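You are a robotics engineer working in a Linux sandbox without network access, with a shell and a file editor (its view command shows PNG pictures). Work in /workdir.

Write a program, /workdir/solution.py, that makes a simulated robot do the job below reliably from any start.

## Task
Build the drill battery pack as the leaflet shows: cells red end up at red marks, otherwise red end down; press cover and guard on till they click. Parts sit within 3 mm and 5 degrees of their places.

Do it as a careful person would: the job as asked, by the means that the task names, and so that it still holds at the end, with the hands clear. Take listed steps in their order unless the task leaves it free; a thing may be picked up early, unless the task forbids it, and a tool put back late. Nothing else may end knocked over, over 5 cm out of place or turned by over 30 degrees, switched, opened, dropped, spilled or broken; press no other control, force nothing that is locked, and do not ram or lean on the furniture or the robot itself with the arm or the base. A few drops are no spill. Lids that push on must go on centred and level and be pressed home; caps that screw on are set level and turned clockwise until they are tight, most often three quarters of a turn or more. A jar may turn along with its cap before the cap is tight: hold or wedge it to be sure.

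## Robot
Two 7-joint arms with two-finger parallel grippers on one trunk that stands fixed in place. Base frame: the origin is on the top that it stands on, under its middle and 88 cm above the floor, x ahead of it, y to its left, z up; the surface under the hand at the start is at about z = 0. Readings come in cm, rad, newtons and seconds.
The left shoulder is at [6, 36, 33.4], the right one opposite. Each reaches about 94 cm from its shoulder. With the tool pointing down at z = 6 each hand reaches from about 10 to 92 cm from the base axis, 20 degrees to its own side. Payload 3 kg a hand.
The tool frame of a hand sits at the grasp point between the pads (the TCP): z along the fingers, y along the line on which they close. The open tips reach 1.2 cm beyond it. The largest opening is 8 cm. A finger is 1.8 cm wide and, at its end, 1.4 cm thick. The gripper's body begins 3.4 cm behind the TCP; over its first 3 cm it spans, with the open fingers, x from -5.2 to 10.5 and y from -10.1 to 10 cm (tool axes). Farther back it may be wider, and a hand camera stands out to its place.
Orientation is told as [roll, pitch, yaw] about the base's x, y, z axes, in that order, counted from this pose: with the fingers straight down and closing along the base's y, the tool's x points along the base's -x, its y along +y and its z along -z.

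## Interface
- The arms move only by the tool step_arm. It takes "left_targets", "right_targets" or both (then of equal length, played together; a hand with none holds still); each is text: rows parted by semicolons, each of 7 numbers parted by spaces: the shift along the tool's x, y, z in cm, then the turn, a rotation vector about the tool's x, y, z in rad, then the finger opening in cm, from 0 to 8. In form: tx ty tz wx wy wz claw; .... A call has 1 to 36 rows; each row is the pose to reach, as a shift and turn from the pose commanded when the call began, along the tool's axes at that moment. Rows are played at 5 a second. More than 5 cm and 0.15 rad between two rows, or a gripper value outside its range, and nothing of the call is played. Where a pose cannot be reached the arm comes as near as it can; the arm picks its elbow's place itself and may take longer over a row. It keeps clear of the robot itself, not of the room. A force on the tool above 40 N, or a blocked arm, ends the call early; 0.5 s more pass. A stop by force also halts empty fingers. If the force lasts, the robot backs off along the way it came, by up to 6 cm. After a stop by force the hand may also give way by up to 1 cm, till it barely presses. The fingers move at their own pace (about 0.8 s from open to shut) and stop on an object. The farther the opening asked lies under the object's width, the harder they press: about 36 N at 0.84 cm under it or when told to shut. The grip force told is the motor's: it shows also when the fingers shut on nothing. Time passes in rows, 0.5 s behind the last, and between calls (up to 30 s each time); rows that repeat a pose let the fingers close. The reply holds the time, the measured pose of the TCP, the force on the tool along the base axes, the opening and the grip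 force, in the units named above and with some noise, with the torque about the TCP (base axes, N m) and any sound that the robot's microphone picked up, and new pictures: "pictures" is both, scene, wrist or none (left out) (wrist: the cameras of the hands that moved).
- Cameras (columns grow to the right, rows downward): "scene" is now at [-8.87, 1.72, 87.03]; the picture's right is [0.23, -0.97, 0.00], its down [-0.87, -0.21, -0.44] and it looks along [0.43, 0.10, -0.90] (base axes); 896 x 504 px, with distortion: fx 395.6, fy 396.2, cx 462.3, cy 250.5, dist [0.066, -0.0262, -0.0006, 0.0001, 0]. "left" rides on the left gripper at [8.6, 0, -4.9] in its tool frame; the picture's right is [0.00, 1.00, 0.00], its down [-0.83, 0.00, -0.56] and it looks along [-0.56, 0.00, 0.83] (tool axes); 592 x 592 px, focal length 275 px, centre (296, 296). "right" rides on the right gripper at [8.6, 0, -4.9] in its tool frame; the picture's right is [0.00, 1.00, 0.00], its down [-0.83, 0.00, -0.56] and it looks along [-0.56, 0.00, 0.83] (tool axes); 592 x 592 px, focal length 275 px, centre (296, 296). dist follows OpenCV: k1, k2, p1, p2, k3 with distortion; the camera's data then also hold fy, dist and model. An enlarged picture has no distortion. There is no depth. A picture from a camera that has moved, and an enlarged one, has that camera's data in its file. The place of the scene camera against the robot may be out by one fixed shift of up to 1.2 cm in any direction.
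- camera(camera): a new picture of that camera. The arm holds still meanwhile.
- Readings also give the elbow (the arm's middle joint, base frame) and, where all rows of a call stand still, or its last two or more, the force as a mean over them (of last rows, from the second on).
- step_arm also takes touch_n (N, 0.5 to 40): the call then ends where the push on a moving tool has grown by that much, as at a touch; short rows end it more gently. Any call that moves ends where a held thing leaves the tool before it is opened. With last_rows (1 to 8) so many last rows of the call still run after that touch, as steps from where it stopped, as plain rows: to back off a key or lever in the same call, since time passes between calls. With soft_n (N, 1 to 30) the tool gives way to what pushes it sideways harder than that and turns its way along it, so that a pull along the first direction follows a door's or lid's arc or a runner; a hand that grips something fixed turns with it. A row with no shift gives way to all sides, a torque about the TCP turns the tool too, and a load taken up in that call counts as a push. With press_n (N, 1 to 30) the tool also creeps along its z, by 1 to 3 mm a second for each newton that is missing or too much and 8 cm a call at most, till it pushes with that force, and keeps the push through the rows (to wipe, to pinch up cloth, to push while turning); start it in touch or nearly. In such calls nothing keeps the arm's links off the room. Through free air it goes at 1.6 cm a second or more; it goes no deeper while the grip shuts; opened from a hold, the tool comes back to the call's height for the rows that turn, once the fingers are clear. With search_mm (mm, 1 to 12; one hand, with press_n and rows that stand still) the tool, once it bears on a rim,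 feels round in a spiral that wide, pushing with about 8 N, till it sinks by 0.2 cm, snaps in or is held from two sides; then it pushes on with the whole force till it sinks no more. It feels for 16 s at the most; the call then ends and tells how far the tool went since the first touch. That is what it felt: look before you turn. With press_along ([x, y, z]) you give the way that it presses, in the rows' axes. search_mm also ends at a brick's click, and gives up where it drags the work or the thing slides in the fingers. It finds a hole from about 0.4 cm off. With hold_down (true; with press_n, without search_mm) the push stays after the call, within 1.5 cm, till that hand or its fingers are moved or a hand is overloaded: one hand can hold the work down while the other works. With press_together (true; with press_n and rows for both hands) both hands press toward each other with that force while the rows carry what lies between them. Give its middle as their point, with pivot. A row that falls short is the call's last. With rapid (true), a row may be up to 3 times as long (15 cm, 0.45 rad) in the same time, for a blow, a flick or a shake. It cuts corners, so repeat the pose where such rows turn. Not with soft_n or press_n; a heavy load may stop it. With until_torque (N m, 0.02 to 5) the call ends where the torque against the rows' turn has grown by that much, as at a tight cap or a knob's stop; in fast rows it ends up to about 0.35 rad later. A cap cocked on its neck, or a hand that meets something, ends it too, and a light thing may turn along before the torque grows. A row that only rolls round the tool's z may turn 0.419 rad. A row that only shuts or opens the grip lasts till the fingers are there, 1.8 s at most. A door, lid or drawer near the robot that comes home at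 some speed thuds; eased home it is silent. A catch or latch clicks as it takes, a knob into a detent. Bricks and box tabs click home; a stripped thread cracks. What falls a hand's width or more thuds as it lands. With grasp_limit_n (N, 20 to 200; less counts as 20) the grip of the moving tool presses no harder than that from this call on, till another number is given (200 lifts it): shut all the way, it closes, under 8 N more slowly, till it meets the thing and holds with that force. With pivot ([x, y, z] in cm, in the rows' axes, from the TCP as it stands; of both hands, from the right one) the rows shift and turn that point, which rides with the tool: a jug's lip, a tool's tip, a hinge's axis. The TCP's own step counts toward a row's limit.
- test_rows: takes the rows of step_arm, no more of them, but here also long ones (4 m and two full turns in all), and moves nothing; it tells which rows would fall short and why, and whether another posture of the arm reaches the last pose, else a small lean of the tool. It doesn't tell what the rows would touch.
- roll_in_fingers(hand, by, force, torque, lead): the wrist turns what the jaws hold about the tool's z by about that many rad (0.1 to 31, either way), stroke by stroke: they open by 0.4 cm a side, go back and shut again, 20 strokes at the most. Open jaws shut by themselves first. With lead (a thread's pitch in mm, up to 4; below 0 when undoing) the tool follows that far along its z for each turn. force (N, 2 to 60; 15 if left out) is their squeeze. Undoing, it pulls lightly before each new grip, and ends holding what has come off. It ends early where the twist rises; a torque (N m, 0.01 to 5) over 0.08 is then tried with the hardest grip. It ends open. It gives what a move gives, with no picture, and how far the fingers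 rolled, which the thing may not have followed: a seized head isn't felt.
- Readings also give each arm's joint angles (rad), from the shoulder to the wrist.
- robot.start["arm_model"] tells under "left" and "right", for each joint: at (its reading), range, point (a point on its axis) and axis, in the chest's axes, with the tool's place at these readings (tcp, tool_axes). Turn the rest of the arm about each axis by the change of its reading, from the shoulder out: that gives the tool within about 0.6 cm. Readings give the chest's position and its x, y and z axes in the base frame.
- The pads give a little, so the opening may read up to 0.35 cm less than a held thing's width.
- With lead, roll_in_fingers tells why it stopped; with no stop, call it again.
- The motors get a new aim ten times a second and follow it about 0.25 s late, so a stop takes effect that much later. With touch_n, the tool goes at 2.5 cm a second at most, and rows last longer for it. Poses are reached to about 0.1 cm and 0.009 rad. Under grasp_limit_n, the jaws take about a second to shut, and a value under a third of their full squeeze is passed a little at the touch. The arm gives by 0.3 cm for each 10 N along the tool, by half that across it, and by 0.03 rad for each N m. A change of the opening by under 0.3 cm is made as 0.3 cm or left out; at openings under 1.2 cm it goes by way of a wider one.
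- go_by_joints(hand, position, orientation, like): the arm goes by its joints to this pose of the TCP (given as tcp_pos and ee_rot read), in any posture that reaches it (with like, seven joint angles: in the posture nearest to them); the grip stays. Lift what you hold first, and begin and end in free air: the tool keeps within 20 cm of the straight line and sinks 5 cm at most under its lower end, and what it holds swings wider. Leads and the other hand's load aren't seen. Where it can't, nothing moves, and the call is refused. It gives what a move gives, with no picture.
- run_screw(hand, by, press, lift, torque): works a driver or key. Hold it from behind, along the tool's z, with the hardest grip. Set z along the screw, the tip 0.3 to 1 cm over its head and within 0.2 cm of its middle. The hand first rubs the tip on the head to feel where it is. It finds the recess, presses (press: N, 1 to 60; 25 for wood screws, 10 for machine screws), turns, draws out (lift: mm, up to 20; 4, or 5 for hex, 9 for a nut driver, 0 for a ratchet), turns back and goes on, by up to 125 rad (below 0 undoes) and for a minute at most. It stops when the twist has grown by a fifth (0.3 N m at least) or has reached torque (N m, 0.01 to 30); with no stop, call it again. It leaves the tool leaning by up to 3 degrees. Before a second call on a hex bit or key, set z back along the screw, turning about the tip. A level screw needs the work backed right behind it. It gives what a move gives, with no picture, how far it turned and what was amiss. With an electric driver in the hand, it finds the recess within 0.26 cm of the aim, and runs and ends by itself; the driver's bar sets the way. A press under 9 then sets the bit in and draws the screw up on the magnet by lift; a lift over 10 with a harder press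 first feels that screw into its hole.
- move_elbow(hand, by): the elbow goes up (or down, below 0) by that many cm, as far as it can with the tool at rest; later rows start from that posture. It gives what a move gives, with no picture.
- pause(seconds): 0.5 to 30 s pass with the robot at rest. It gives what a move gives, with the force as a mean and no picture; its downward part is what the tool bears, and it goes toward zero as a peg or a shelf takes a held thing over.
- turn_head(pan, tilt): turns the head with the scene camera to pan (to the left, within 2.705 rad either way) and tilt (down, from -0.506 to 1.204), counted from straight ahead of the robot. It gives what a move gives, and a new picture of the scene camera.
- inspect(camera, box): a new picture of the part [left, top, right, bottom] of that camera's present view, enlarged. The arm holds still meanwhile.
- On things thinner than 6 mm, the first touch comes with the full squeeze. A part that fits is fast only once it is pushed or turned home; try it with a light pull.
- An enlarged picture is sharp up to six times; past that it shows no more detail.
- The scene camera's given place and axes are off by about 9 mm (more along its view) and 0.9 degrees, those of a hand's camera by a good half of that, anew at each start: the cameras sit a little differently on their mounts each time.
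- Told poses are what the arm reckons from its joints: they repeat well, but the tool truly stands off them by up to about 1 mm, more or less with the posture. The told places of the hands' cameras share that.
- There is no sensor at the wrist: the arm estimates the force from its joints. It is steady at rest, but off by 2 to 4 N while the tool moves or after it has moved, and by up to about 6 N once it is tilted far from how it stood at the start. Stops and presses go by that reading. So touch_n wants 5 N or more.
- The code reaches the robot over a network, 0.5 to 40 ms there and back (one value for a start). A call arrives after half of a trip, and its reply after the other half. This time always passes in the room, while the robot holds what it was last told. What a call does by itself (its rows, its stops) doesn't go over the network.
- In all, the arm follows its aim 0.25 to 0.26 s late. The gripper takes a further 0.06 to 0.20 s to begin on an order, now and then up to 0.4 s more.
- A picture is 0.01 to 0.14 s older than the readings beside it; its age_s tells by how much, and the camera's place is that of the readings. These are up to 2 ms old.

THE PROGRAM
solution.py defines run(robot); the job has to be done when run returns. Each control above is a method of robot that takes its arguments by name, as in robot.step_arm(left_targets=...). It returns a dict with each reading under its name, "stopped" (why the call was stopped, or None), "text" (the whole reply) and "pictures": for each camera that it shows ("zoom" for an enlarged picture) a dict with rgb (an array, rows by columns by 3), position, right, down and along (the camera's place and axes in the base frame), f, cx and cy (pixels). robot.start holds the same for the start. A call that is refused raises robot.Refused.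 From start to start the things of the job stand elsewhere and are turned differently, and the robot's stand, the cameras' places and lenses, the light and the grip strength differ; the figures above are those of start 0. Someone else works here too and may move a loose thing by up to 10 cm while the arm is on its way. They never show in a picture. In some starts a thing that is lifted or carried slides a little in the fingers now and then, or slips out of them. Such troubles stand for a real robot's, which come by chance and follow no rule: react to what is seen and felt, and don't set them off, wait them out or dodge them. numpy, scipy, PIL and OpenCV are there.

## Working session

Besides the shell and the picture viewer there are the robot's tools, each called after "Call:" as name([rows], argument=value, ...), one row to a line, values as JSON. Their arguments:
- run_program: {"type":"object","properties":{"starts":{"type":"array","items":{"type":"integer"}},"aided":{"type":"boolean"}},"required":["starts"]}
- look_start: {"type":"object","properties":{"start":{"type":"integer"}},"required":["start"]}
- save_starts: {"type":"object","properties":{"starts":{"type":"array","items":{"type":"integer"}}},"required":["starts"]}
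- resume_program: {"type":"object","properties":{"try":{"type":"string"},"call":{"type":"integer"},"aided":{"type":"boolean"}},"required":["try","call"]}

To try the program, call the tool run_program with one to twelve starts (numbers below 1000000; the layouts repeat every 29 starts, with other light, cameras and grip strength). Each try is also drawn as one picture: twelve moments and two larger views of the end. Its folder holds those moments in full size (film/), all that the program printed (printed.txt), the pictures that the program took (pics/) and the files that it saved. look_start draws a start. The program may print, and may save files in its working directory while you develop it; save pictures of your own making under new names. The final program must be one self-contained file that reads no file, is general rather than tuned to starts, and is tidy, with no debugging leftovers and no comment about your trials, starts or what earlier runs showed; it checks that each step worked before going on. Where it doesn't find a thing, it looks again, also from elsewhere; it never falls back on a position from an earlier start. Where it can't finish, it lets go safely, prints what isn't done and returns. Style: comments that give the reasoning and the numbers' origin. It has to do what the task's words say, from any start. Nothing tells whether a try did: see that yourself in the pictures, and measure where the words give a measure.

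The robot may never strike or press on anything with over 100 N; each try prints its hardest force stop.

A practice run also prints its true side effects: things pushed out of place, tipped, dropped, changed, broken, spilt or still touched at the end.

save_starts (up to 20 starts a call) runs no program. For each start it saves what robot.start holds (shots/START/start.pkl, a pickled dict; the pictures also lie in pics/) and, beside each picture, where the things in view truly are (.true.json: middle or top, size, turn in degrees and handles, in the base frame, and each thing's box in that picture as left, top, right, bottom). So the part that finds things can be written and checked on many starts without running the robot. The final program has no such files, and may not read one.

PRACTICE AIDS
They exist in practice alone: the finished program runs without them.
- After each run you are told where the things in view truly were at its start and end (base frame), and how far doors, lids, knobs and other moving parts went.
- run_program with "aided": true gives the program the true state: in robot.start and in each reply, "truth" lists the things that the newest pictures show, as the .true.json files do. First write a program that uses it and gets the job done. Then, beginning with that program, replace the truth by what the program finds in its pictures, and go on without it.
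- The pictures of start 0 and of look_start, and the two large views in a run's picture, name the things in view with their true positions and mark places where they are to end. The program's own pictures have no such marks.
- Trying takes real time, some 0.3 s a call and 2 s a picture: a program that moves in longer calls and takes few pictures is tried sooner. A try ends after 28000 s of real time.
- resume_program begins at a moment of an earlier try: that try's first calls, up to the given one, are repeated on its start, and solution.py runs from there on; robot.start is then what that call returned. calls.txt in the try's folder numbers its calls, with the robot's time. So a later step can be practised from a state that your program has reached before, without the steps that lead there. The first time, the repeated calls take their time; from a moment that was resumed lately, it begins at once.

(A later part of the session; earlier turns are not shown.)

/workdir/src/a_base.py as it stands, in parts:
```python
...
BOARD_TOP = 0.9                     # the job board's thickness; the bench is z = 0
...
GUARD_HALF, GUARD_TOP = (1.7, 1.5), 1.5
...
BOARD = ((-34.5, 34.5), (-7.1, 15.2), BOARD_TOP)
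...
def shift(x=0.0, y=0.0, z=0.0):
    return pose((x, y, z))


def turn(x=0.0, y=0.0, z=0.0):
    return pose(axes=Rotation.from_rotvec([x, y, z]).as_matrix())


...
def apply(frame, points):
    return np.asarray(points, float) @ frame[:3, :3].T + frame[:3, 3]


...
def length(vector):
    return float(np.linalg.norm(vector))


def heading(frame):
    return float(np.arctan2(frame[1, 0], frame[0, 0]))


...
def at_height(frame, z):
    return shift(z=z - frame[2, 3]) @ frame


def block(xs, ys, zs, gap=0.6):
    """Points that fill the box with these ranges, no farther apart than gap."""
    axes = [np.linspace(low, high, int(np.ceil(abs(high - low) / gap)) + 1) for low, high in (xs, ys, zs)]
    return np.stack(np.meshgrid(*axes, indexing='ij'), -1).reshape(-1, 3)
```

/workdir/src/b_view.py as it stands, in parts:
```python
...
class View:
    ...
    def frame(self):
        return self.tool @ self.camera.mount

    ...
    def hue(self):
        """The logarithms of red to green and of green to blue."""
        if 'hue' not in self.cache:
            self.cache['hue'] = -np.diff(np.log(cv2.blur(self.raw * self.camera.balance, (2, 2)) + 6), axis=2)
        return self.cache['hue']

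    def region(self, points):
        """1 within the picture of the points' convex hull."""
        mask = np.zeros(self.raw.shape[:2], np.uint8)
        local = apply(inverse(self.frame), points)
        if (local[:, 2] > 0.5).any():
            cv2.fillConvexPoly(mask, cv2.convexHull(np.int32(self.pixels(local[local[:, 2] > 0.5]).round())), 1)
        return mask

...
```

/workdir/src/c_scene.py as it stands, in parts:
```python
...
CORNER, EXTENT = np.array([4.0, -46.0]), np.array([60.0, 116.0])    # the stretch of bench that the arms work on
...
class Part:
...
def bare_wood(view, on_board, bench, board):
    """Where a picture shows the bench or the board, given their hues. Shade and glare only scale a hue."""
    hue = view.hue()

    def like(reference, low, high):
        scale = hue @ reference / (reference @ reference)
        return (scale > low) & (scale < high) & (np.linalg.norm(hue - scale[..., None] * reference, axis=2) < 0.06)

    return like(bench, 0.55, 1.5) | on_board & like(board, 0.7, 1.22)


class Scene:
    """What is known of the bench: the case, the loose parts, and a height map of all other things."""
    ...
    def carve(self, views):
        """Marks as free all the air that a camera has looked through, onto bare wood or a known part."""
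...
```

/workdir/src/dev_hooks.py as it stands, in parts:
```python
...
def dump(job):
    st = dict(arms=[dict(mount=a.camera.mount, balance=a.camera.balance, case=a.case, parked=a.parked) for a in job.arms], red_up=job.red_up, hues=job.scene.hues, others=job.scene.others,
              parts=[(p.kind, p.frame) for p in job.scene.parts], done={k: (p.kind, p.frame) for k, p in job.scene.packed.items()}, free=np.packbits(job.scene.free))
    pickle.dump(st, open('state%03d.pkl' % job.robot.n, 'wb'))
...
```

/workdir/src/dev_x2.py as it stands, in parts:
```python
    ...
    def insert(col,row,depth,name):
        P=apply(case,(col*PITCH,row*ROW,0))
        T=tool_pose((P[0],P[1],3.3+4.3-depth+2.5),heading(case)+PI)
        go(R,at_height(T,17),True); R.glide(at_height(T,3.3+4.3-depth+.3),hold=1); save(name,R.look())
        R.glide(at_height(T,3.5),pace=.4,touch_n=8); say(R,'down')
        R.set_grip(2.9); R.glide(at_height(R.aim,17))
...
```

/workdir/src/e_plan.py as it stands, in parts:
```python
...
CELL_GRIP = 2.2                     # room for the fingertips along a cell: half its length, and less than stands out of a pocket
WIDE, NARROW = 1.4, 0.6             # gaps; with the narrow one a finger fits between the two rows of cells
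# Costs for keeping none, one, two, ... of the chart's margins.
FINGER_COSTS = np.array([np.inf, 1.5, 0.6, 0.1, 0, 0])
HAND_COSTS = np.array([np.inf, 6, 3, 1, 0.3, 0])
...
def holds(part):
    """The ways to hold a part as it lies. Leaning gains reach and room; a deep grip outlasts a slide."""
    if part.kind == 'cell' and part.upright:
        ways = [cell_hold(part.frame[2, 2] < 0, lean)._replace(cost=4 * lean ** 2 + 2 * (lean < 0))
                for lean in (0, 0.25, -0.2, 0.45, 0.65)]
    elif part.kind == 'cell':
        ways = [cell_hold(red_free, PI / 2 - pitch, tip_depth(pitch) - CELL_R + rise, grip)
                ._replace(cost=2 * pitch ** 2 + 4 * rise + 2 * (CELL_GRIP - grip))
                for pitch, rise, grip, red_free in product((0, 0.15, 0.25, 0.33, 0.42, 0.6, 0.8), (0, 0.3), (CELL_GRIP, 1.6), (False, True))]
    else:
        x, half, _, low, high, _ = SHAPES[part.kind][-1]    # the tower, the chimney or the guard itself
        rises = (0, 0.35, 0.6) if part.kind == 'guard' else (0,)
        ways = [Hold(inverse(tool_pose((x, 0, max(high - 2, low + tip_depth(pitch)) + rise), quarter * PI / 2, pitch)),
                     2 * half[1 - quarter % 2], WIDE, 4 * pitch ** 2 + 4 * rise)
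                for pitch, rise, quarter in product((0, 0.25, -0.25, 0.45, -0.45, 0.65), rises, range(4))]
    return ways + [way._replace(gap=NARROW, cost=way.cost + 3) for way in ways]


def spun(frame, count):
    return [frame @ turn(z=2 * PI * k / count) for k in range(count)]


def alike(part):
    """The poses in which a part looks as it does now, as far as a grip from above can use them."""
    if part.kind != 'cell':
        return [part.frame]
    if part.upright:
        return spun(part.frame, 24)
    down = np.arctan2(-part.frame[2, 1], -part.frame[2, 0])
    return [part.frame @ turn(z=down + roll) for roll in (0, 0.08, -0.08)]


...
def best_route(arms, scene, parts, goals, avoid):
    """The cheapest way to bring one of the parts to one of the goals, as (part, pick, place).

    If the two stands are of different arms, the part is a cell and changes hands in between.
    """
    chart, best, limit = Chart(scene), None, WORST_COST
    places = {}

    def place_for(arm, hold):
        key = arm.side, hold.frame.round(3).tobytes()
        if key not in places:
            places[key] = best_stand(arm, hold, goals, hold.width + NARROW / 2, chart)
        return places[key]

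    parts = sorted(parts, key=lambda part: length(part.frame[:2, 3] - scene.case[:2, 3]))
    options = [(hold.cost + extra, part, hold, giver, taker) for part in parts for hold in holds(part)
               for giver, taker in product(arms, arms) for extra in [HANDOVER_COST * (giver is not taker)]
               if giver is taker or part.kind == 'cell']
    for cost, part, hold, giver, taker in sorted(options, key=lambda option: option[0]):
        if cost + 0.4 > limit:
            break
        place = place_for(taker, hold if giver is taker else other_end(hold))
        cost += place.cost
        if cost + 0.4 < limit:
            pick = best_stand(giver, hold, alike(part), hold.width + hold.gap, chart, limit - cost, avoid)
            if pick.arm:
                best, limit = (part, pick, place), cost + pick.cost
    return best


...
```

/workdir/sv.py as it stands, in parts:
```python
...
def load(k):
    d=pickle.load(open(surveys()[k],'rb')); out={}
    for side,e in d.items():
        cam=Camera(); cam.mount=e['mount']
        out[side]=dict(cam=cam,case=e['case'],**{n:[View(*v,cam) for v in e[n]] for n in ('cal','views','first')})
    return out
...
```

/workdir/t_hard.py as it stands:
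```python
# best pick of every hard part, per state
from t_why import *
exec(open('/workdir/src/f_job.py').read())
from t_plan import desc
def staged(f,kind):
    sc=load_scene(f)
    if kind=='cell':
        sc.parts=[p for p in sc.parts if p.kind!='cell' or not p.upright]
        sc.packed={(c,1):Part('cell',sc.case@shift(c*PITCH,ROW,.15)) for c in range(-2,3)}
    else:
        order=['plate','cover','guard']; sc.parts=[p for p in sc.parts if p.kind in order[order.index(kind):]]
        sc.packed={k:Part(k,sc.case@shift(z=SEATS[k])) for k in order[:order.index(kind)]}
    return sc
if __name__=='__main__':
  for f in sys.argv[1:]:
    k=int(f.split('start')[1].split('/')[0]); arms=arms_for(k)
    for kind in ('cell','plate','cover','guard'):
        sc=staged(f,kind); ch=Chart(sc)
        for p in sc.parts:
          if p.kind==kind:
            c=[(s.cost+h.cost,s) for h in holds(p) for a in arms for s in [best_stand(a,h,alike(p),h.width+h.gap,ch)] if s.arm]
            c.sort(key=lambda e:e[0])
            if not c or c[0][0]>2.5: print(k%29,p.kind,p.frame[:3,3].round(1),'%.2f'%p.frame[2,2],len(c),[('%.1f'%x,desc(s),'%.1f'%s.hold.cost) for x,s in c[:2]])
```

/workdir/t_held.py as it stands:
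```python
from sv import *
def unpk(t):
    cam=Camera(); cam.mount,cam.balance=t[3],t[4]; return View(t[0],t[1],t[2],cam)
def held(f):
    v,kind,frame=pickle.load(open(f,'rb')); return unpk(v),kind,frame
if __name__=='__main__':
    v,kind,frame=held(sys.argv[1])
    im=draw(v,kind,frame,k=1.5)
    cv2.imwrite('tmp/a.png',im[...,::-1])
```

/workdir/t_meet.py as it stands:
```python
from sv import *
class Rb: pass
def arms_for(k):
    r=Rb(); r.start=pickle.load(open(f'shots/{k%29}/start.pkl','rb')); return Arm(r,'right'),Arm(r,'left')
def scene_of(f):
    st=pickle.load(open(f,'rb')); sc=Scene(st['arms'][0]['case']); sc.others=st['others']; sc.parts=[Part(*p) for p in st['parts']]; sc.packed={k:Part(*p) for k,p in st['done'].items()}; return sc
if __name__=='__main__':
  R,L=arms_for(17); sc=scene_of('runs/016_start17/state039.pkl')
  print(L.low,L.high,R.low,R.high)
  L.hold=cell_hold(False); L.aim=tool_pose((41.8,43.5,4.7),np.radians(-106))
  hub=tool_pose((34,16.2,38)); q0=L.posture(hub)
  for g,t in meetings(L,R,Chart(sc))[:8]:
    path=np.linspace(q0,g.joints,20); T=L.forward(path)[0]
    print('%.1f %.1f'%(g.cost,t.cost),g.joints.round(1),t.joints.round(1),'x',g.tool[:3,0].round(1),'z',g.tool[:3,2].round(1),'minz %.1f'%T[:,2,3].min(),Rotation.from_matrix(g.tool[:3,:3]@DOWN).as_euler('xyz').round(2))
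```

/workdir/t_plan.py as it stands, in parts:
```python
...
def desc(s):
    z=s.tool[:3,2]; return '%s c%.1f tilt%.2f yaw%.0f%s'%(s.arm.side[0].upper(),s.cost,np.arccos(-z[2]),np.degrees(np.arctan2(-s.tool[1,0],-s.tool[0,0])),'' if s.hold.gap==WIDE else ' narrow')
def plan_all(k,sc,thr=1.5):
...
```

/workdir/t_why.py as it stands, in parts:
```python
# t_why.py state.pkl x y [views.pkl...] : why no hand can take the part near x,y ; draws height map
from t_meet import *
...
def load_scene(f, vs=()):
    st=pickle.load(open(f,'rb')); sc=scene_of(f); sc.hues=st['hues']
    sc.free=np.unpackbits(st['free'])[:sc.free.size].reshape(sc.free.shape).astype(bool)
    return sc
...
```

View /workdir/tmp/a.png

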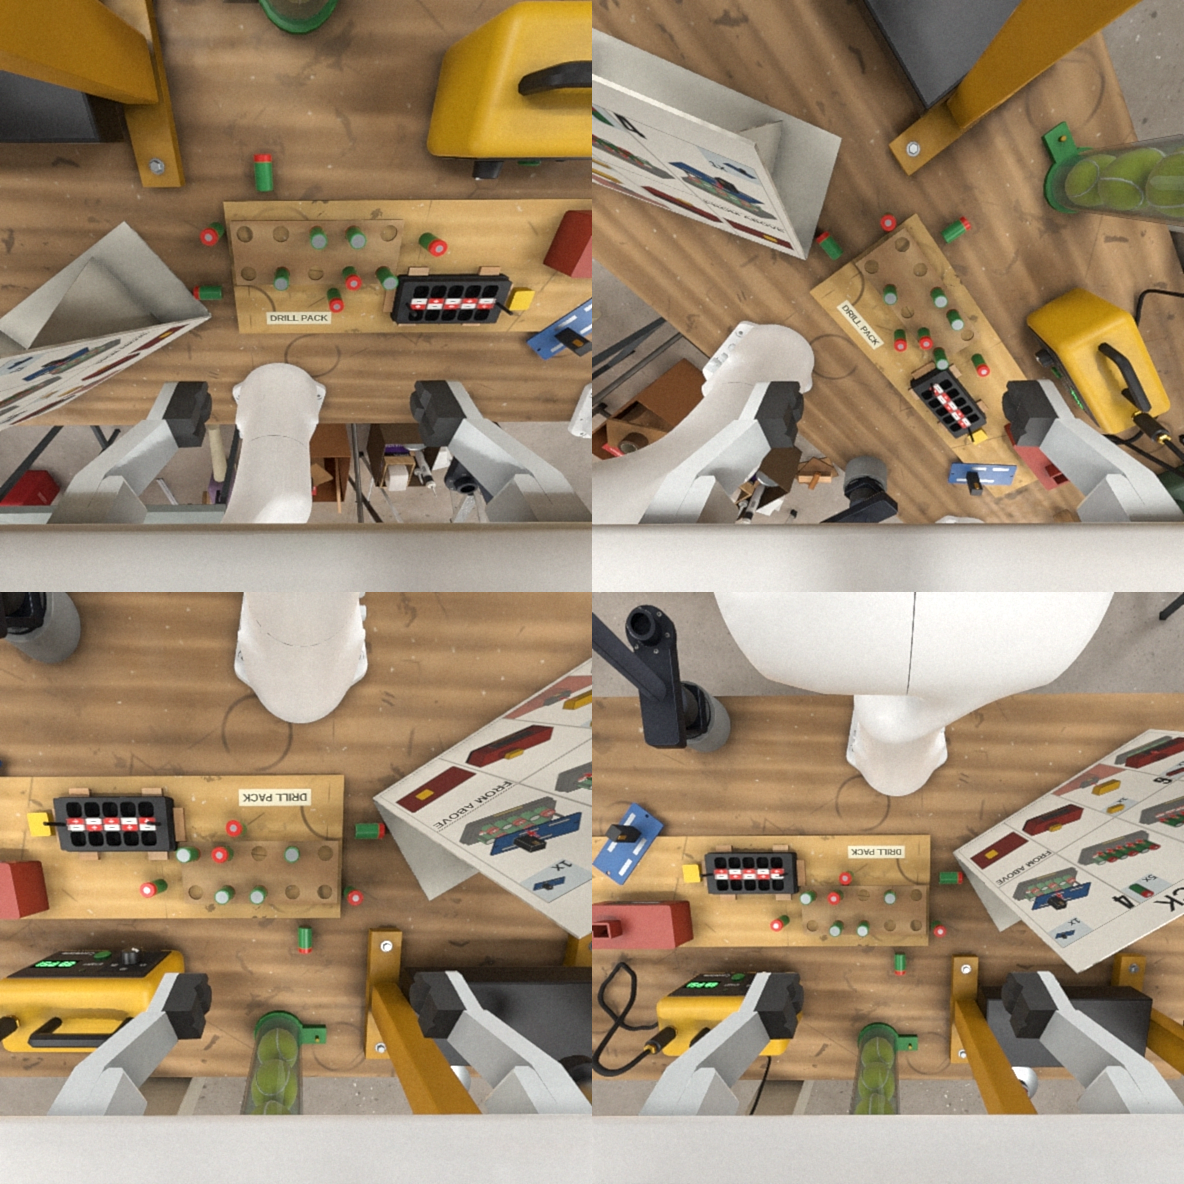

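```bash
cd /workdir && cat > tmp/h2.py <<'E'
import sys; sys.path.insert(0,'/workdir')
from t_hard import *
ims=[]
for f in sorted(glob.glob('/workdir/tmp/st/*/state.pkl'))[:20]:
    sc=load_scene(f); occ=~sc.free; first=np.where(occ.any(0),occ.argmax(0),99)
    m=(sc.others>0)
    im=np.full(sc.shape+(3,),255,np.uint8); im[m]=(150,150,150); im[m&(first>=12)]=(0,200,0); im[m&(first>=20)]=(0,0,255); im[m&(first>=28)]=(255,0,0)
    for p in sc.parts: 
        u=((p.frame[:2,3]-CORNER)/sc.GRAIN).astype(int); cv2.circle(im,(int(u[1]),int(u[0])),6,(0,0,0),-1)
    im=cv2.resize(im[::-1,::-1],None,fx=.5,fy=.5,interpolation=cv2.INTER_AREA); cv2.putText(im,str(int(f.split('start')[1].split('/')[0])%29),(150,190),0,.6,(0,0,0),2); ims.append(im)
cv2.imwrite('/workdir/tmp/a.png',np.vstack([np.hstack(ims[i:i+4]) for i in range(0,20,4)])[:,:,::-1])
E
python tmp/h2.py
```

```text
(no output)
```

View /workdir/tmp/a.png

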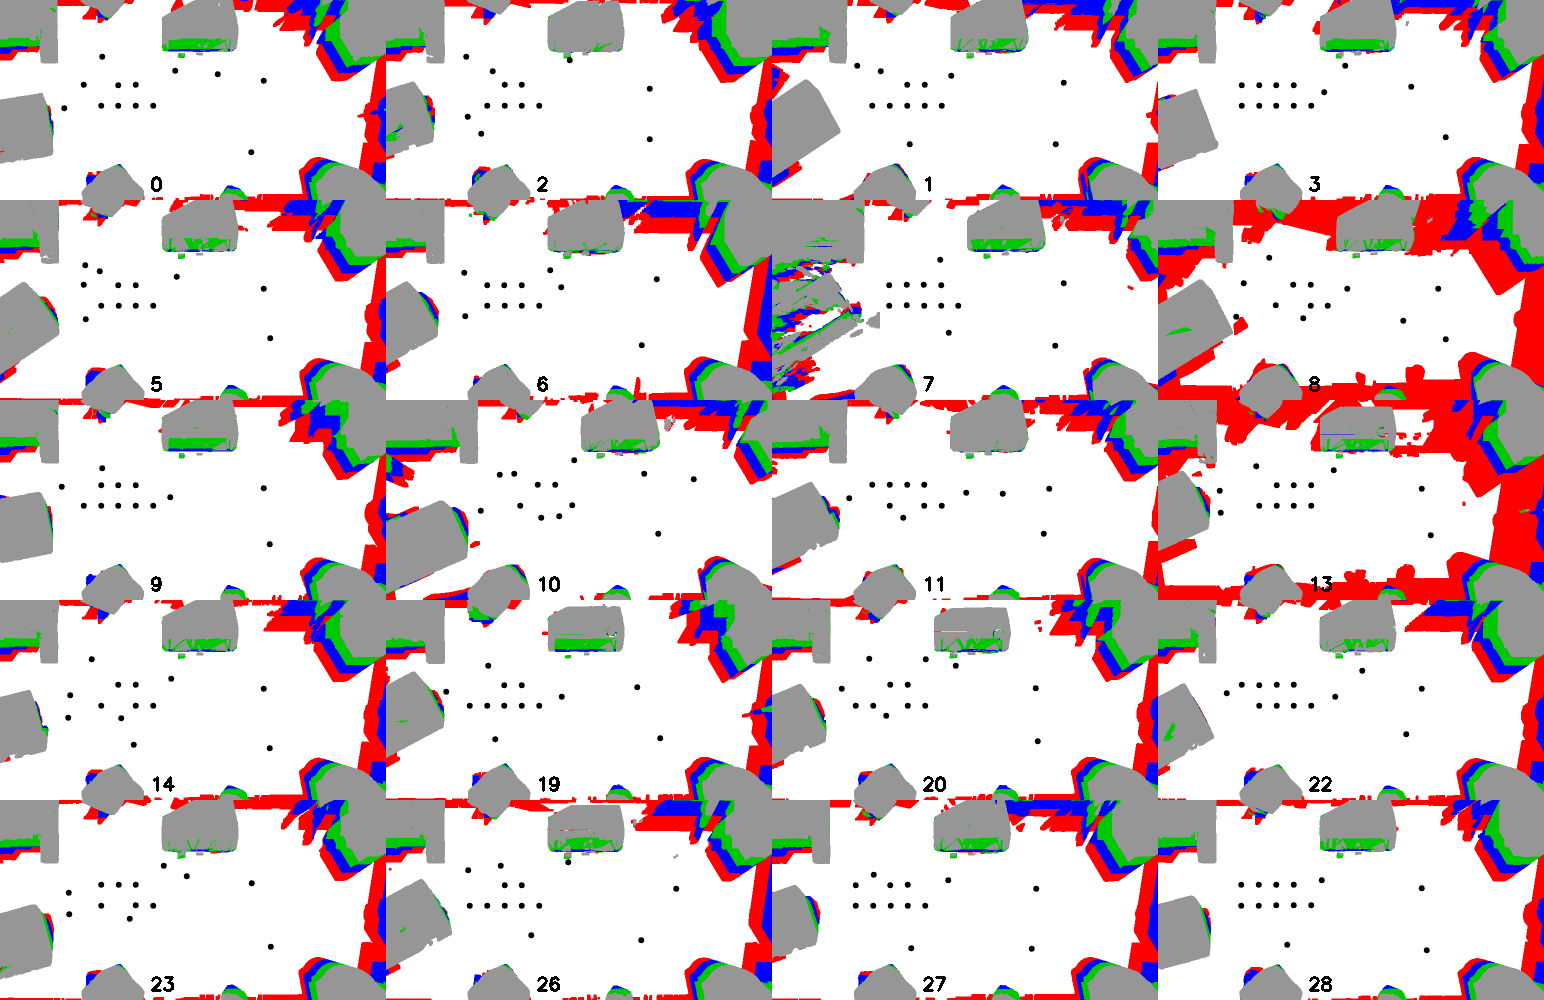

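```bash
cd /workdir && cat t_sv.py && python t_sv.py runs/021_start37 runs/021_start42 && python - <<'E'
from t_why import *
f='tmp/st/start36/state.pkl'; sc=load_scene(f); print(sc.hues)
for g in sorted(glob.glob('tmp/st/*/state.pkl')): print(g, np.array(pickle.load(open(g,'rb'))['hues']).ravel())
vs=[unpk(e) for e in pickle.load(open(glob.glob('runs/022_start36/views*.pkl')[0],'rb'))]
board = apply(at_height(sc.case, BOARD_TOP), block(*BOARD[:2], (0, 0), 1))
row=[]
for v in (vs[3],vs[5]):
    m=bare_wood(v,v.region(board)>0,*sc.hues); im=v.raw.copy(); im[m]=(im[m]*.3+(0,0,170)).astype(np.uint8); row.append(np.hstack([v.raw,im]))
cv2.imwrite('tmp/a.png',np.vstack(row)[...,::-1])
E
```

```text
# replays surveys offline through Job.survey; saves tmp/st/start<K>/state.pkl
from t_cal2 import *
exec(open('/workdir/src/f_job.py').read())
_settle=Scene.settle; SH=[]
def settle(s,views,kind,guess):
    r=_settle(s,views,kind,guess); SH.append((kind[:2],round(r[1],2))); return r
Scene.settle=settle
def replay(d):
    k=int(d.split('start')[1]); r=Rb(); r.start=pickle.load(open(f'shots/{k%29}/start.pkl','rb')); job=Job(r); vs=run_views(d); t0=time.time()
    first=[]
    for arm in job.arms:
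        f=f'{d}/pics/000_{arm.side}.json'; p=json.load(open(f)); p['rgb']=np.array(Image.open(f[:-4]+'png').convert('RGB'))
        axes=Rotation.from_matrix(np.array([p['right'],p['down'],p['along']]).T).as_matrix()@CAMERA_AXES.T
        first.append(View(p,pose(p['position']-axes@CAMERA_PLACE,axes),8,arm.camera))
        def look(points=None,arm=arm):
            v=vs.pop(0); assert v.side==arm.side[0]; v.camera=arm.camera; return v
        arm.look=look
    job.visit=lambda *a:True; SH.clear()
    views=first+job.calibrate(job.left)+job.calibrate(job.right)
    job.scene=Scene(job.right.case); ok=job.find_parts(views,[])
    print(k,k%29,ok,[round((heading(a.case)+PI/2)*1e3,1) for a in job.arms],' '.join('%s%.2f'%(a if a!='ce' else '',b) for a,b in SH),'%.0fs'%(time.time()-t0),flush=True)
    st=dict(arms=[dict(mount=a.camera.mount, balance=a.camera.balance, case=a.case, parked=a.parked) for a in job.arms], red_up=job.red_up, hues=job.scene.hues, others=job.scene.others,
              parts=[(p.kind, p.frame) for p in job.scene.parts], done={}, free=np.packbits(job.scene.free))
    os.makedirs(f'tmp/st/start{k}',exist_ok=True); pickle.dump(st,open(f'tmp/st/start{k}/state.pkl','wb'))
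    return job,views
if __name__=='__main__':
    for d in sys.argv[1:]: replay(d)
37 8 True [0.6, -2.8] co0.75 pl0.82 gu0.72 0.77 0.83 0.82 0.78 0.78 0.83 0.72 0.74 0.63 0.80 12s
42 13 True [0.9, -0.4] co0.82 pl0.92 gu0.85 0.70 0.92 0.90 0.82 0.85 0.83 0.63 0.73 0.72 0.77 13s
[array([0.243, 0.277], dtype=float32), array([0.216, 0.364], dtype=float32)]
tmp/st/start0/state.pkl [0.237 0.313 0.213 0.398]
tmp/st/start2/state.pkl [0.234 0.288 0.213 0.369]
tmp/st/start30/state.pkl [0.233 0.289 0.205 0.375]
tmp/st/start32/state.pkl [0.222 0.276 0.206 0.353]
tmp/st/start34/state.pkl [0.211 0.253 0.193 0.324]
tmp/st/start35/state.pkl [0.242 0.289 0.215 0.384]
tmp/st/start36/state.pkl [0.243 0.277 0.216 0.364]
tmp/st/start37/state.pkl [0.23  0.285 0.21  0.367]
tmp/st/start38/state.pkl [0.252 0.301 0.222 0.378]
tmp/st/start39/state.pkl [0.23  0.285 0.206 0.368]
tmp/st/start40/state.pkl [0.233 0.299 0.213 0.372]
tmp/st/start42/state.pkl [0.227 0.301 0.208 0.375]
tmp/st/start43/state.pkl [0.236 0.296 0.215 0.375]
tmp/st/start48/state.pkl [0.27  0.314 0.221 0.381]
tmp/st/start49/state.pkl [0.23  0.282 0.211 0.364]
tmp/st/start51/state.pkl [0.207 0.276 0.188 0.35 ]
tmp/st/start52/state.pkl [0.214 0.283 0.195 0.363]
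tmp/st/start55/state.pkl [0.221 0.275 0.201 0.355]
tmp/st/start56/state.pkl [0.218 0.276 0.2   0.352]
tmp/st/start57/state.pkl [0.236 0.287 0.214 0.367]
```

View /workdir/tmp/a.png

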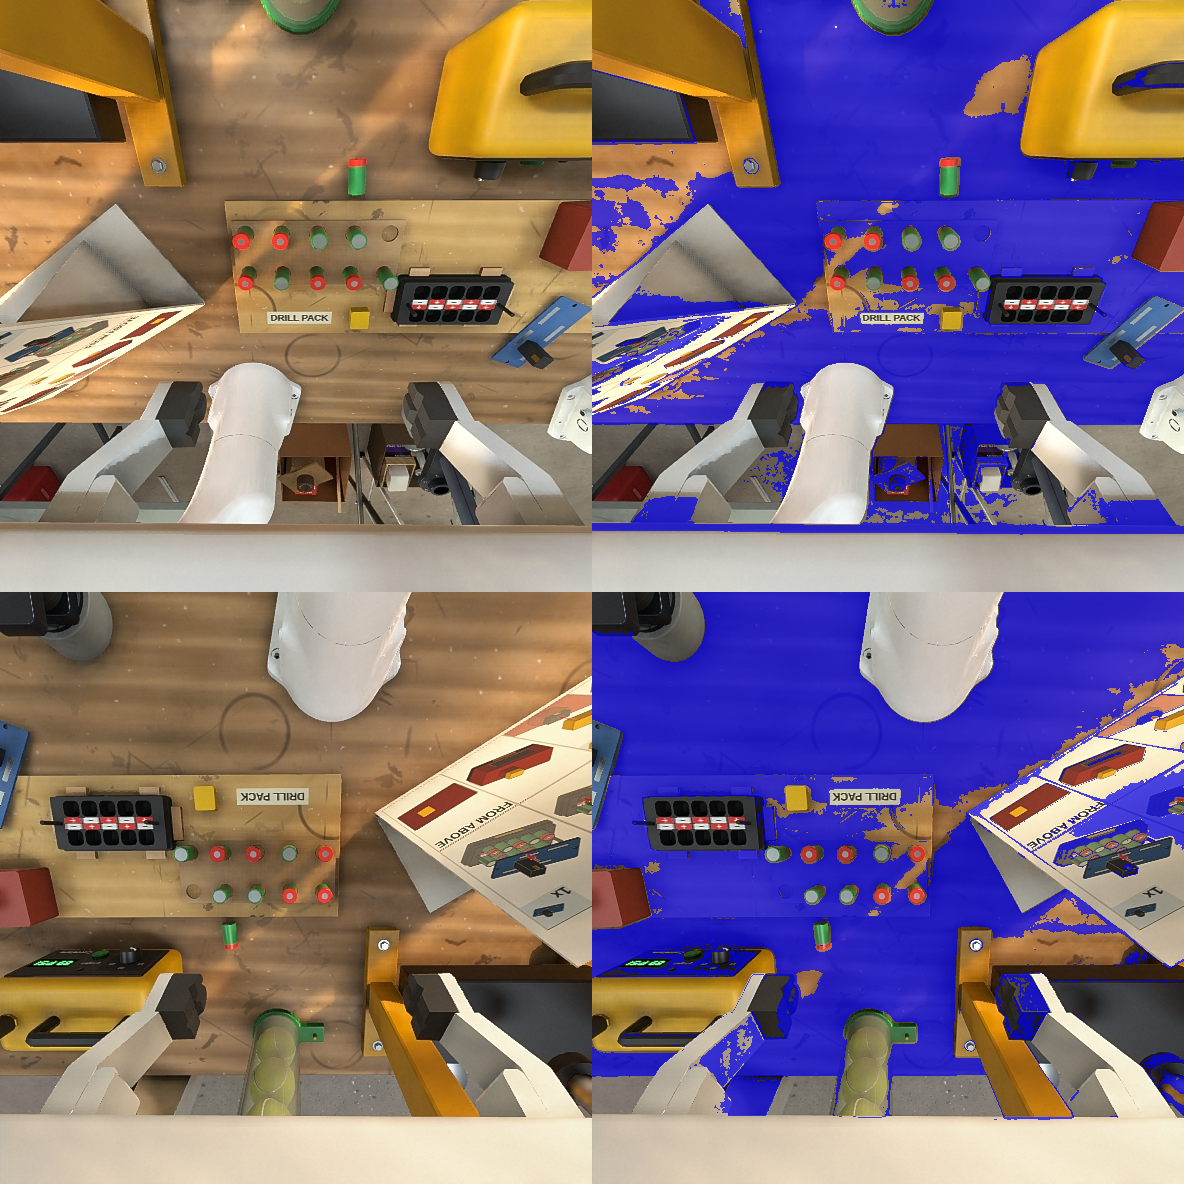

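```bash
cd /workdir && cat > tmp/h3.py <<'E'
import sys; sys.path.insert(0,'/workdir')
from t_why import *
ims=[]
for k in (36,0,34,48,51,38,42,57):
    sc=load_scene(f'/workdir/tmp/st/start{k}/state.pkl'); b=sc.hues[0]
    vs=[unpk(e) for e in pickle.load(open(sorted(glob.glob(f'/workdir/runs/02*_start{k}/views*.pkl'))[0],'rb'))]
    v=vs[5]; h=v.hue()[150:420]; s=h@b/(b@b); off=np.cross(b/length(b),h); br=cv2.blur(v.raw,(2,2))[150:420,:,1]
    H=np.histogram2d(off.ravel(),s.ravel(),(100,200),((-.25,.25),(-.2,2.3)))[0]; H2=np.histogram2d(br.ravel(),s.ravel(),(100,200),((0,256),(-.2,2.3)))[0]
    t=[]
    for X in (H,H2):
        im=cv2.applyColorMap(np.uint8(np.clip(np.log1p(X)/7,0,1)*255),cv2.COLORMAP_JET)[::-1,:,::-1]; im=cv2.resize(im,(400,135),interpolation=cv2.INTER_NEAREST)
        for x in (.55,1.5): u=int((x+.2)/2.5*400); im[:,u]=255
        t.append(im)
    t[0][int(67-.06/.5*135)]=255; t[0][int(67+.06/.5*135)]=255
    ims.append(np.hstack([v.raw[150:420,200:],np.vstack(t)]))
cv2.imwrite('/workdir/tmp/a.png',np.vstack([np.hstack(ims[i:i+2]) for i in range(0,8,2)])[:,:,::-1])
E
python tmp/h3.py
```

```text
/workdir/tmp/h3.py:7: DeprecationWarning: Arrays of 2-dimensional vectors are deprecated. Use arrays of 3-dimensional vectors instead. (deprecated in NumPy 2.0)
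  v=vs[5]; h=v.hue()[150:420]; s=h@b/(b@b); off=np.cross(b/length(b),h); br=cv2.blur(v.raw,(2,2))[150:420,:,1]
```

View /workdir/tmp/a.png

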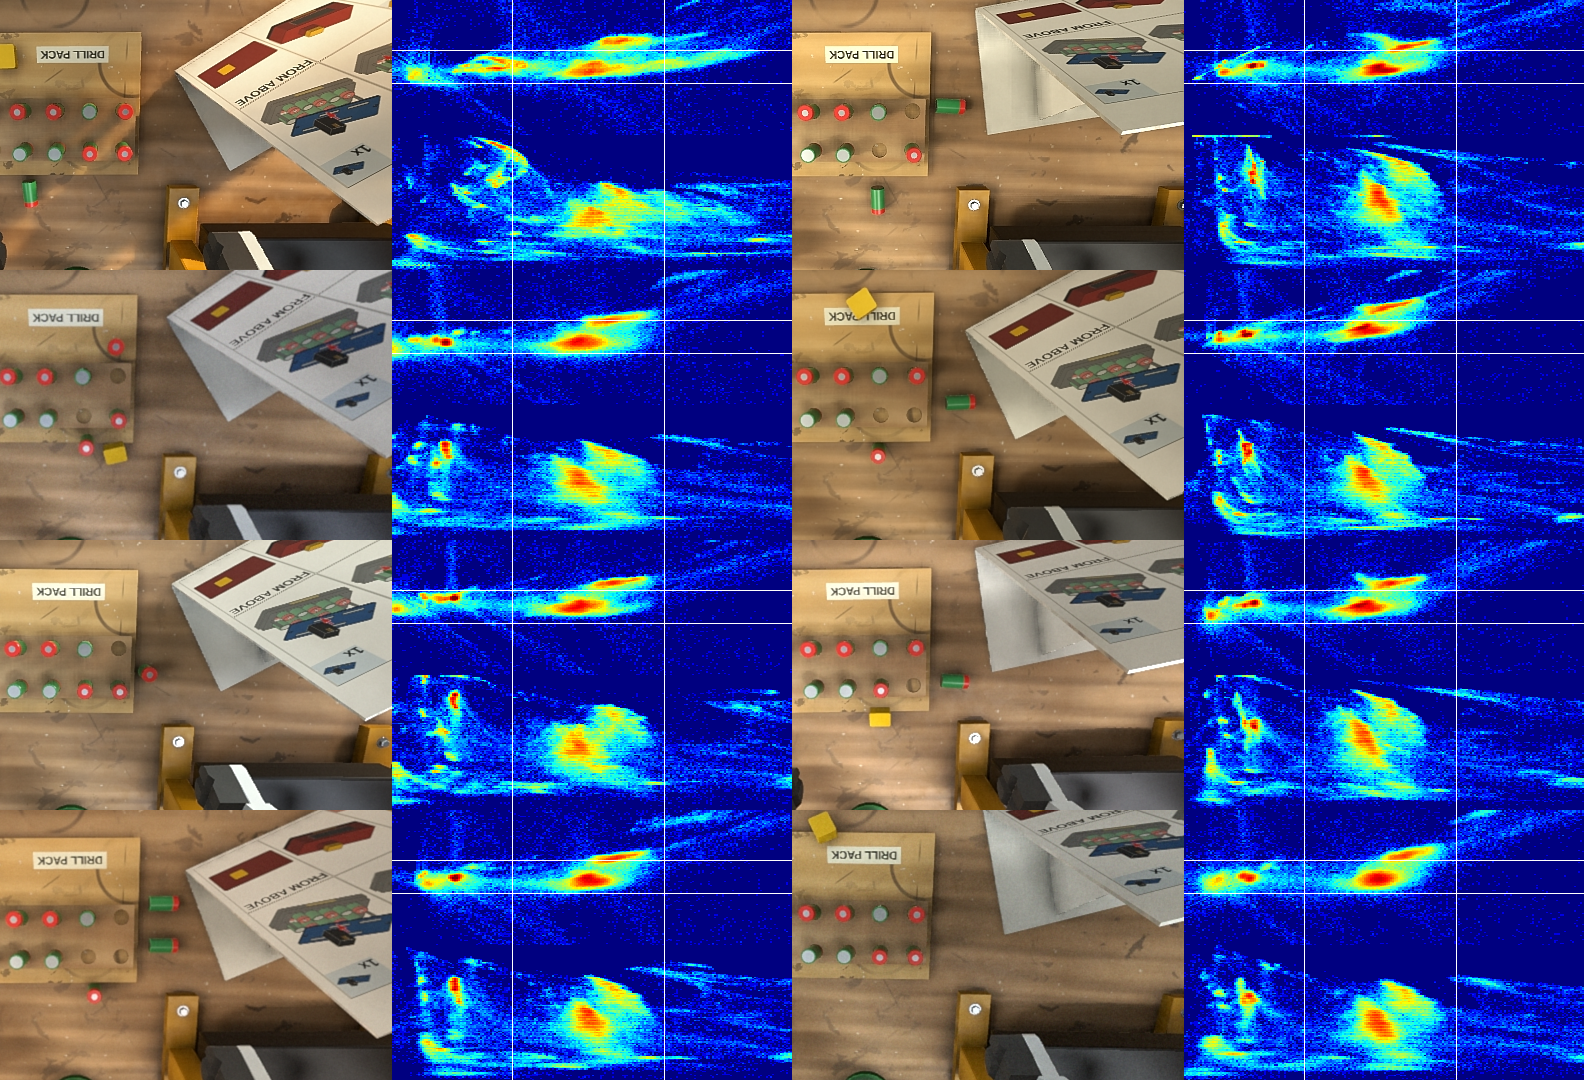

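```bash
cd /workdir && python - <<'E'
import re
s=open('src/c_scene.py').read()
s=s.replace('''    """Where a picture shows the bench or the board, given their hues. Shade and glare only scale a hue."""''','''    """Where a picture shows the bench or the board, given their hues.

    Shade, glare and warm sunlight only scale a hue: the bench's by 0.75 to 2.1. Paper stays under 0.7.
    """''')
s=s.replace("like(bench, 0.55, 1.5)","like(bench, 0.72, 2.1)")
open('src/c_scene.py','w').write(s)
E
cat > t_carve.py <<'E'
from t_why import *
for f in sorted(glob.glob('tmp/st/*/state.pkl')):
    k=int(f.split('start')[1].split('/')[0]); st=pickle.load(open(f,'rb'))
    vs=[unpk(e) for e in pickle.load(open(sorted(glob.glob(f'/workdir/runs/02*_start{k}/views*.pkl'))[0],'rb'))]
    sc=Scene(st['arms'][0]['case']); sc.parts=[Part(*p) for p in st['parts']]
    for v in vs: 
        a=min(st['arms'],key=lambda a:np.abs(a['mount']-v.camera.mount).sum()); v.camera.mount=a['mount']
    sc.carve(vs); st['others']=sc.others; st['free']=np.packbits(sc.free); pickle.dump(st,open(f,'wb'))
E
python t_carve.py && python tmp/h2.py
```

```text
(no output)
```

View /workdir/tmp/a.png

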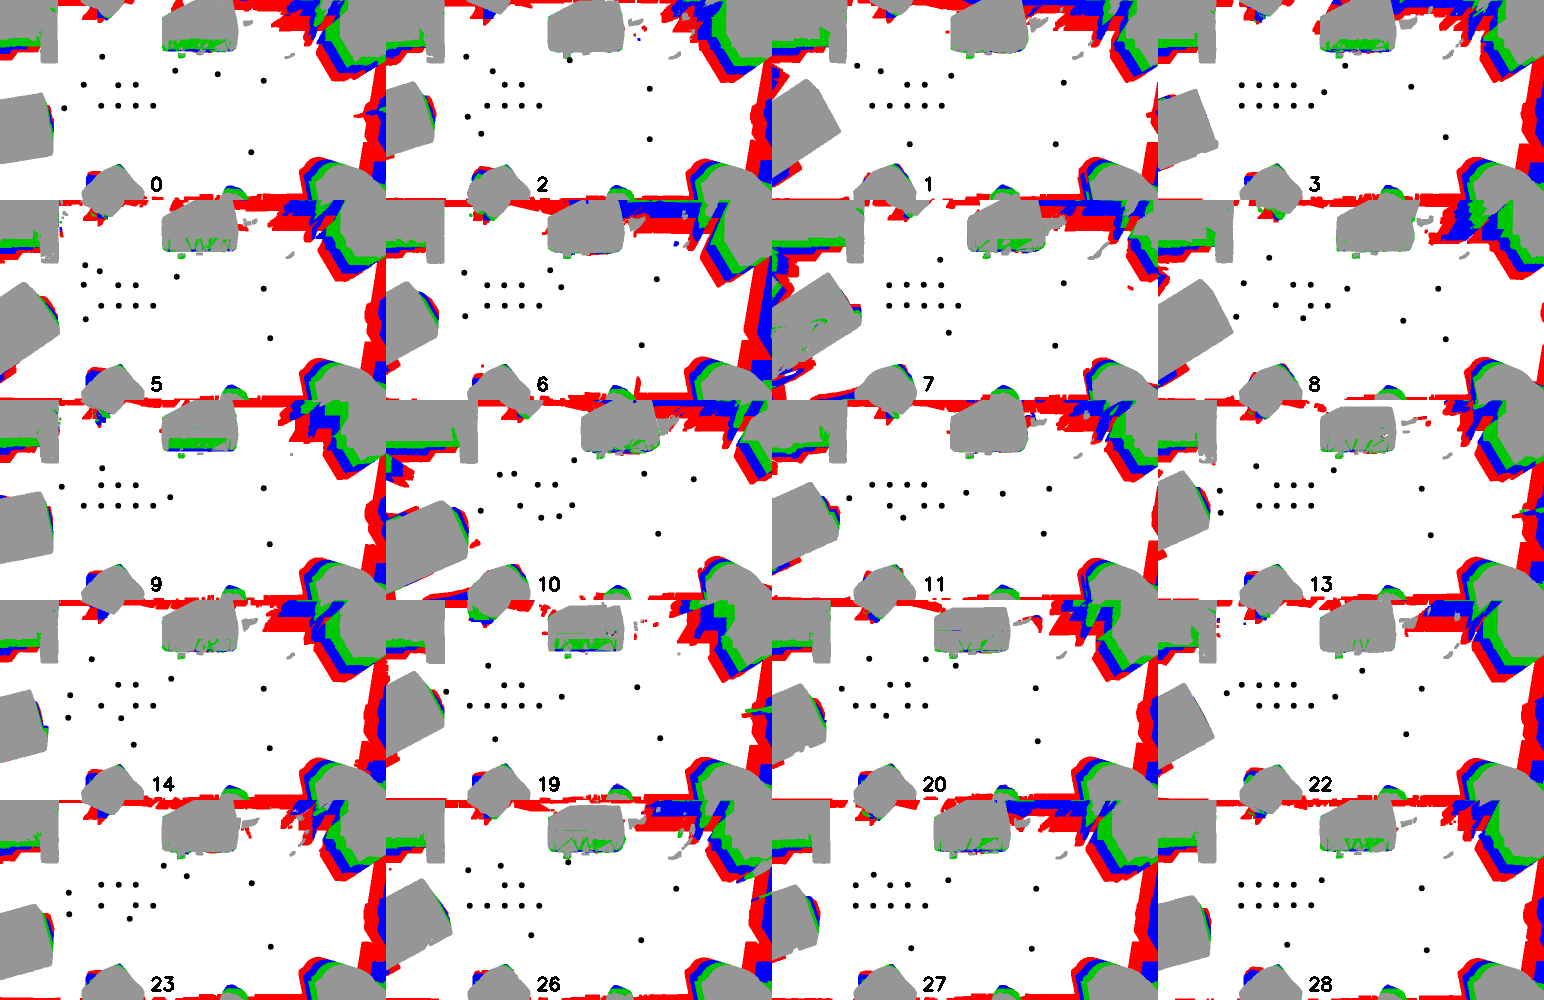

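```bash
cd /workdir && python - <<'E'
s=open('src/e_plan.py').read()
s=s.replace('''WIDE, NARROW = 1.4, 0.6             # gaps; with the narrow one a finger fits between the two rows of cells
''','''WIDE, NARROW = 1.4, 0.6             # gaps; with the narrow one a finger fits between the two rows of cells
LOOSE = (2.6, 4.0, 5.8)             # gaps that let the closing fingers shove a part, up to the full opening round a cell
''')
s=s.replace('''    return ways + [way._replace(gap=NARROW, cost=way.cost + 3) for way in ways]
''','''    gaps = (NARROW,) + (LOOSE[:1] if part.kind == 'guard' else () if part.upright or part.kind != 'cell' else LOOSE)
    return ways + [way._replace(gap=gap, cost=way.cost + 2.5 + gap / 2) for gap in gaps for way in ways]
''')
s=s.replace('''def alike(part):
    """The poses in which a part looks as it does now, as far as a grip from above can use them."""
    if part.kind != 'cell':
        return [part.frame]
    if part.upright:
        return spun(part.frame, 24)
    down = np.arctan2(-part.frame[2, 1], -part.frame[2, 0])
    return [part.frame @ turn(z=down + roll) for roll in (0, 0.08, -0.08)]
''','''def alike(part, gap):
    """The poses as which a part can be taken from above with this gap.

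    A cell looks the same in many. And loose fingers can come down askew or off its middle, where
    there is more room, since they turn a light part and shove it across as they close.
    """
    slack = (gap - WIDE) / 2
    if part.kind == 'guard' and slack > 0:
        middle = apply(part.frame, (0, 0, GUARD_TOP / 2))
        return spun(shift(*middle) @ shift(z=-GUARD_TOP / 2) @ turn(z=heading(part.frame)), 24)
    if part.kind != 'cell':
        return [part.frame]
    if part.upright:
        return spun(part.frame, 24)
    frame = part.frame @ turn(z=np.arctan2(-part.frame[2, 1], -part.frame[2, 0]))   # its x points down
    if slack > 0:
        return [frame @ shift(y=side) @ turn(x=yaw) for yaw in (0, 0.25, -0.25, 0.5, -0.5) for side in (0, slack, -slack)]
    return [frame @ turn(z=roll) for roll in (0, 0.08, -0.08)]
''')
s=s.replace("alike(part), hold.width","alike(part, hold.gap), hold.width")
open('src/e_plan.py','w').write(s)
for f in ('t_hard.py','t_why.py'):
    s=open(f).read().replace('alike(p)','alike(p,h.gap)').replace('alike(part)','alike(part,hold.gap)'); open(f,'w').write(s)
s=open('t_plan.py').read().replace("'' if s.hold.gap==WIDE else ' narrow'","'' if s.hold.gap==WIDE else ' gap%.1f'%s.hold.gap"); open('t_plan.py','w').write(s)
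E
time python t_hard.py tmp/st/*/state.pkl
```

```text
0 cell [31.5 50.7  1.1] 0.00 21 [('3.0', 'L c1.6 tilt0.34 yaw86', '1.4'), ('3.5', 'L c2.1 tilt0.26 yaw86', '1.3')]
0 guard [41.7  4.6  1. ] 1.00 82 [('4.5', 'R c0.5 tilt0.25 yaw21 gap2.6', '4.0'), ('4.5', 'R c0.5 tilt0.25 yaw21 gap2.6', '4.0')]
2 cell [47.  45.9  1.1] -0.00 60 [('4.4', 'L c1.9 tilt0.26 yaw-1', '2.5'), ('4.8', 'L c0.9 tilt0.15 yaw29 gap2.6', '3.8')]
2 cell [46.  14.9  1.1] -0.00 2 [('14.3', 'L c7.4 tilt0.42 yaw-2 gap5.8', '7.0'), ('15.6', 'L c7.6 tilt0.33 yaw-2 gap5.8', '8.0')]
2 guard [23.9 41.4  0.9] 1.00 73 [('4.8', 'R c0.2 tilt0.45 yaw-42 gap2.6', '4.6'), ('4.8', 'R c0.2 tilt0.45 yaw-42 gap2.6', '4.6')]
3 guard [44.3 13.8  0.6] 0.96 16 [('10.3', 'R c3.3 tilt0.45 yaw10 gap2.6', '7.0'), ('10.3', 'R c3.3 tilt0.45 yaw10 gap2.6', '7.0')]
5 guard [44.4 44.4  0.7] 0.94 63 [('3.6', 'L c1.9 tilt0.34 yaw-164', '1.7'), ('5.3', 'L c1.2 tilt0.25 yaw13 gap2.6', '4.0')]
6 plate [20.4 -6.7  0.8] 0.98 2 [('3.4', 'L c1.7 tilt0.44 yaw-3', '1.7'), ('3.4', 'R c1.7 tilt0.44 yaw-3', '1.7')]
6 guard [42.9 20.7  0.9] 1.00 100 [('4.6', 'R c0.5 tilt0.25 yaw-33 gap2.6', '4.0'), ('4.6', 'R c0.5 tilt0.25 yaw-33 gap2.6', '4.0')]
7 plate [ 20.3 -15.    0.9] 0.99 16 [('2.6', 'L c2.6 tilt0.10 yaw-111', '0.0'), ('2.9', 'L c2.6 tilt0.23 yaw67', '0.2')]
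8 cell [29.  46.5  1.1] 0.00 8 [('13.8', 'L c5.7 tilt0.42 yaw105 gap5.8', '8.2'), ('16.7', 'L c11.5 tilt0.33 yaw119 gap2.6', '5.2')]
9 plate [ 20.8 -10.9   0.9] 0.99 6 [('3.6', 'L c2.8 tilt0.40 yaw55', '0.8'), ('3.7', 'L c2.9 tilt0.40 yaw-125', '0.8')]
11 cell [34.5 46.8  1.1] 0.00 47 [('3.1', 'L c1.7 tilt0.33 yaw87', '1.4'), ('3.7', 'L c2.4 tilt0.25 yaw87', '1.3')]
11 guard [35.8  0.7  0.9] 1.00 72 [('3.9', 'L c3.6 tilt0.25 yaw-8', '0.2'), ('3.9', 'R c3.6 tilt0.25 yaw-8', '0.2')]
13 cell [30.2 51.2  1.1] 0.00 9 [('7.9', 'L c3.9 tilt0.33 yaw105 gap2.6', '4.0'), ('9.0', 'L c3.8 tilt0.33 yaw105 gap2.6', '5.2')]
13 guard [42.9 17.2  0.9] 1.00 66 [('8.3', 'R c3.7 tilt0.45 yaw-35 gap2.6', '4.6'), ('8.3', 'R c3.7 tilt0.45 yaw-35 gap2.6', '4.6')]
14 cell [46.2 42.5  1.1] -0.00 106 [('2.9', 'L c1.6 tilt0.17 yaw-2', '1.2'), ('3.3', 'L c1.9 tilt0.25 yaw-1', '1.3')]
14 guard [20.6 29.8  0.9] 0.91 56 [('4.7', 'R c0.6 tilt0.25 yaw152 gap2.6', '4.0'), ('4.7', 'R c0.6 tilt0.25 yaw152 gap2.6', '4.0')]
19 cell [36.5 51.8  1.1] -0.00 26 [('5.6', 'L c4.2 tilt0.33 yaw92', '1.4'), ('5.8', 'L c4.3 tilt0.42 yaw92', '1.6')]
19 guard [22.2 37.1  0.9] 1.00 70 [('2.9', 'R c1.2 tilt0.65 yaw-57', '1.7'), ('3.8', 'R c0.7 tilt0.65 yaw-57', '3.1')]
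20 cell [46.2 23.8  1.1] -0.00 58 [('3.0', 'L c1.6 tilt0.34 yaw-2', '1.4'), ('3.0', 'L c1.7 tilt0.25 yaw-0', '1.3')]
20 guard [44.2 14.9  0.7] 0.96 0 []
22 guard [42.7  8.7  0.9] 1.00 32 [('9.3', 'R c3.3 tilt0.45 yaw30 gap2.6', '6.0'), ('9.3', 'R c3.3 tilt0.45 yaw30 gap2.6', '6.0')]
23 plate [ 20.  -11.2   0.8] 0.99 4 [('2.7', 'L c1.9 tilt0.38 yaw38', '0.8'), ('2.8', 'L c2.0 tilt0.38 yaw-142', '0.8')]
23 guard [41.2 13.9  0.9] 1.00 24 [('11.0', 'R c6.4 tilt0.45 yaw155 gap2.6', '4.6'), ('11.0', 'R c6.4 tilt0.45 yaw155 gap2.6', '4.6')]
26 cell [45.3 15.2  1.1] -0.00 0 []
27 guard [19.5 28.2  0.5] 0.93 54 [('4.7', 'R c0.6 tilt0.25 yaw176 gap2.6', '4.0'), ('4.7', 'R c0.6 tilt0.25 yaw176 gap2.6', '4.0')]
28 guard [20.5 31.2  0.8] 0.92 72 [('4.7', 'R c0.6 tilt0.25 yaw149 gap2.6', '4.0'), ('4.7', 'R c0.6 tilt0.25 yaw149 gap2.6', '4.0')]
real	1m40.371s
user	1m47.578s
sys	0m0.281s
```

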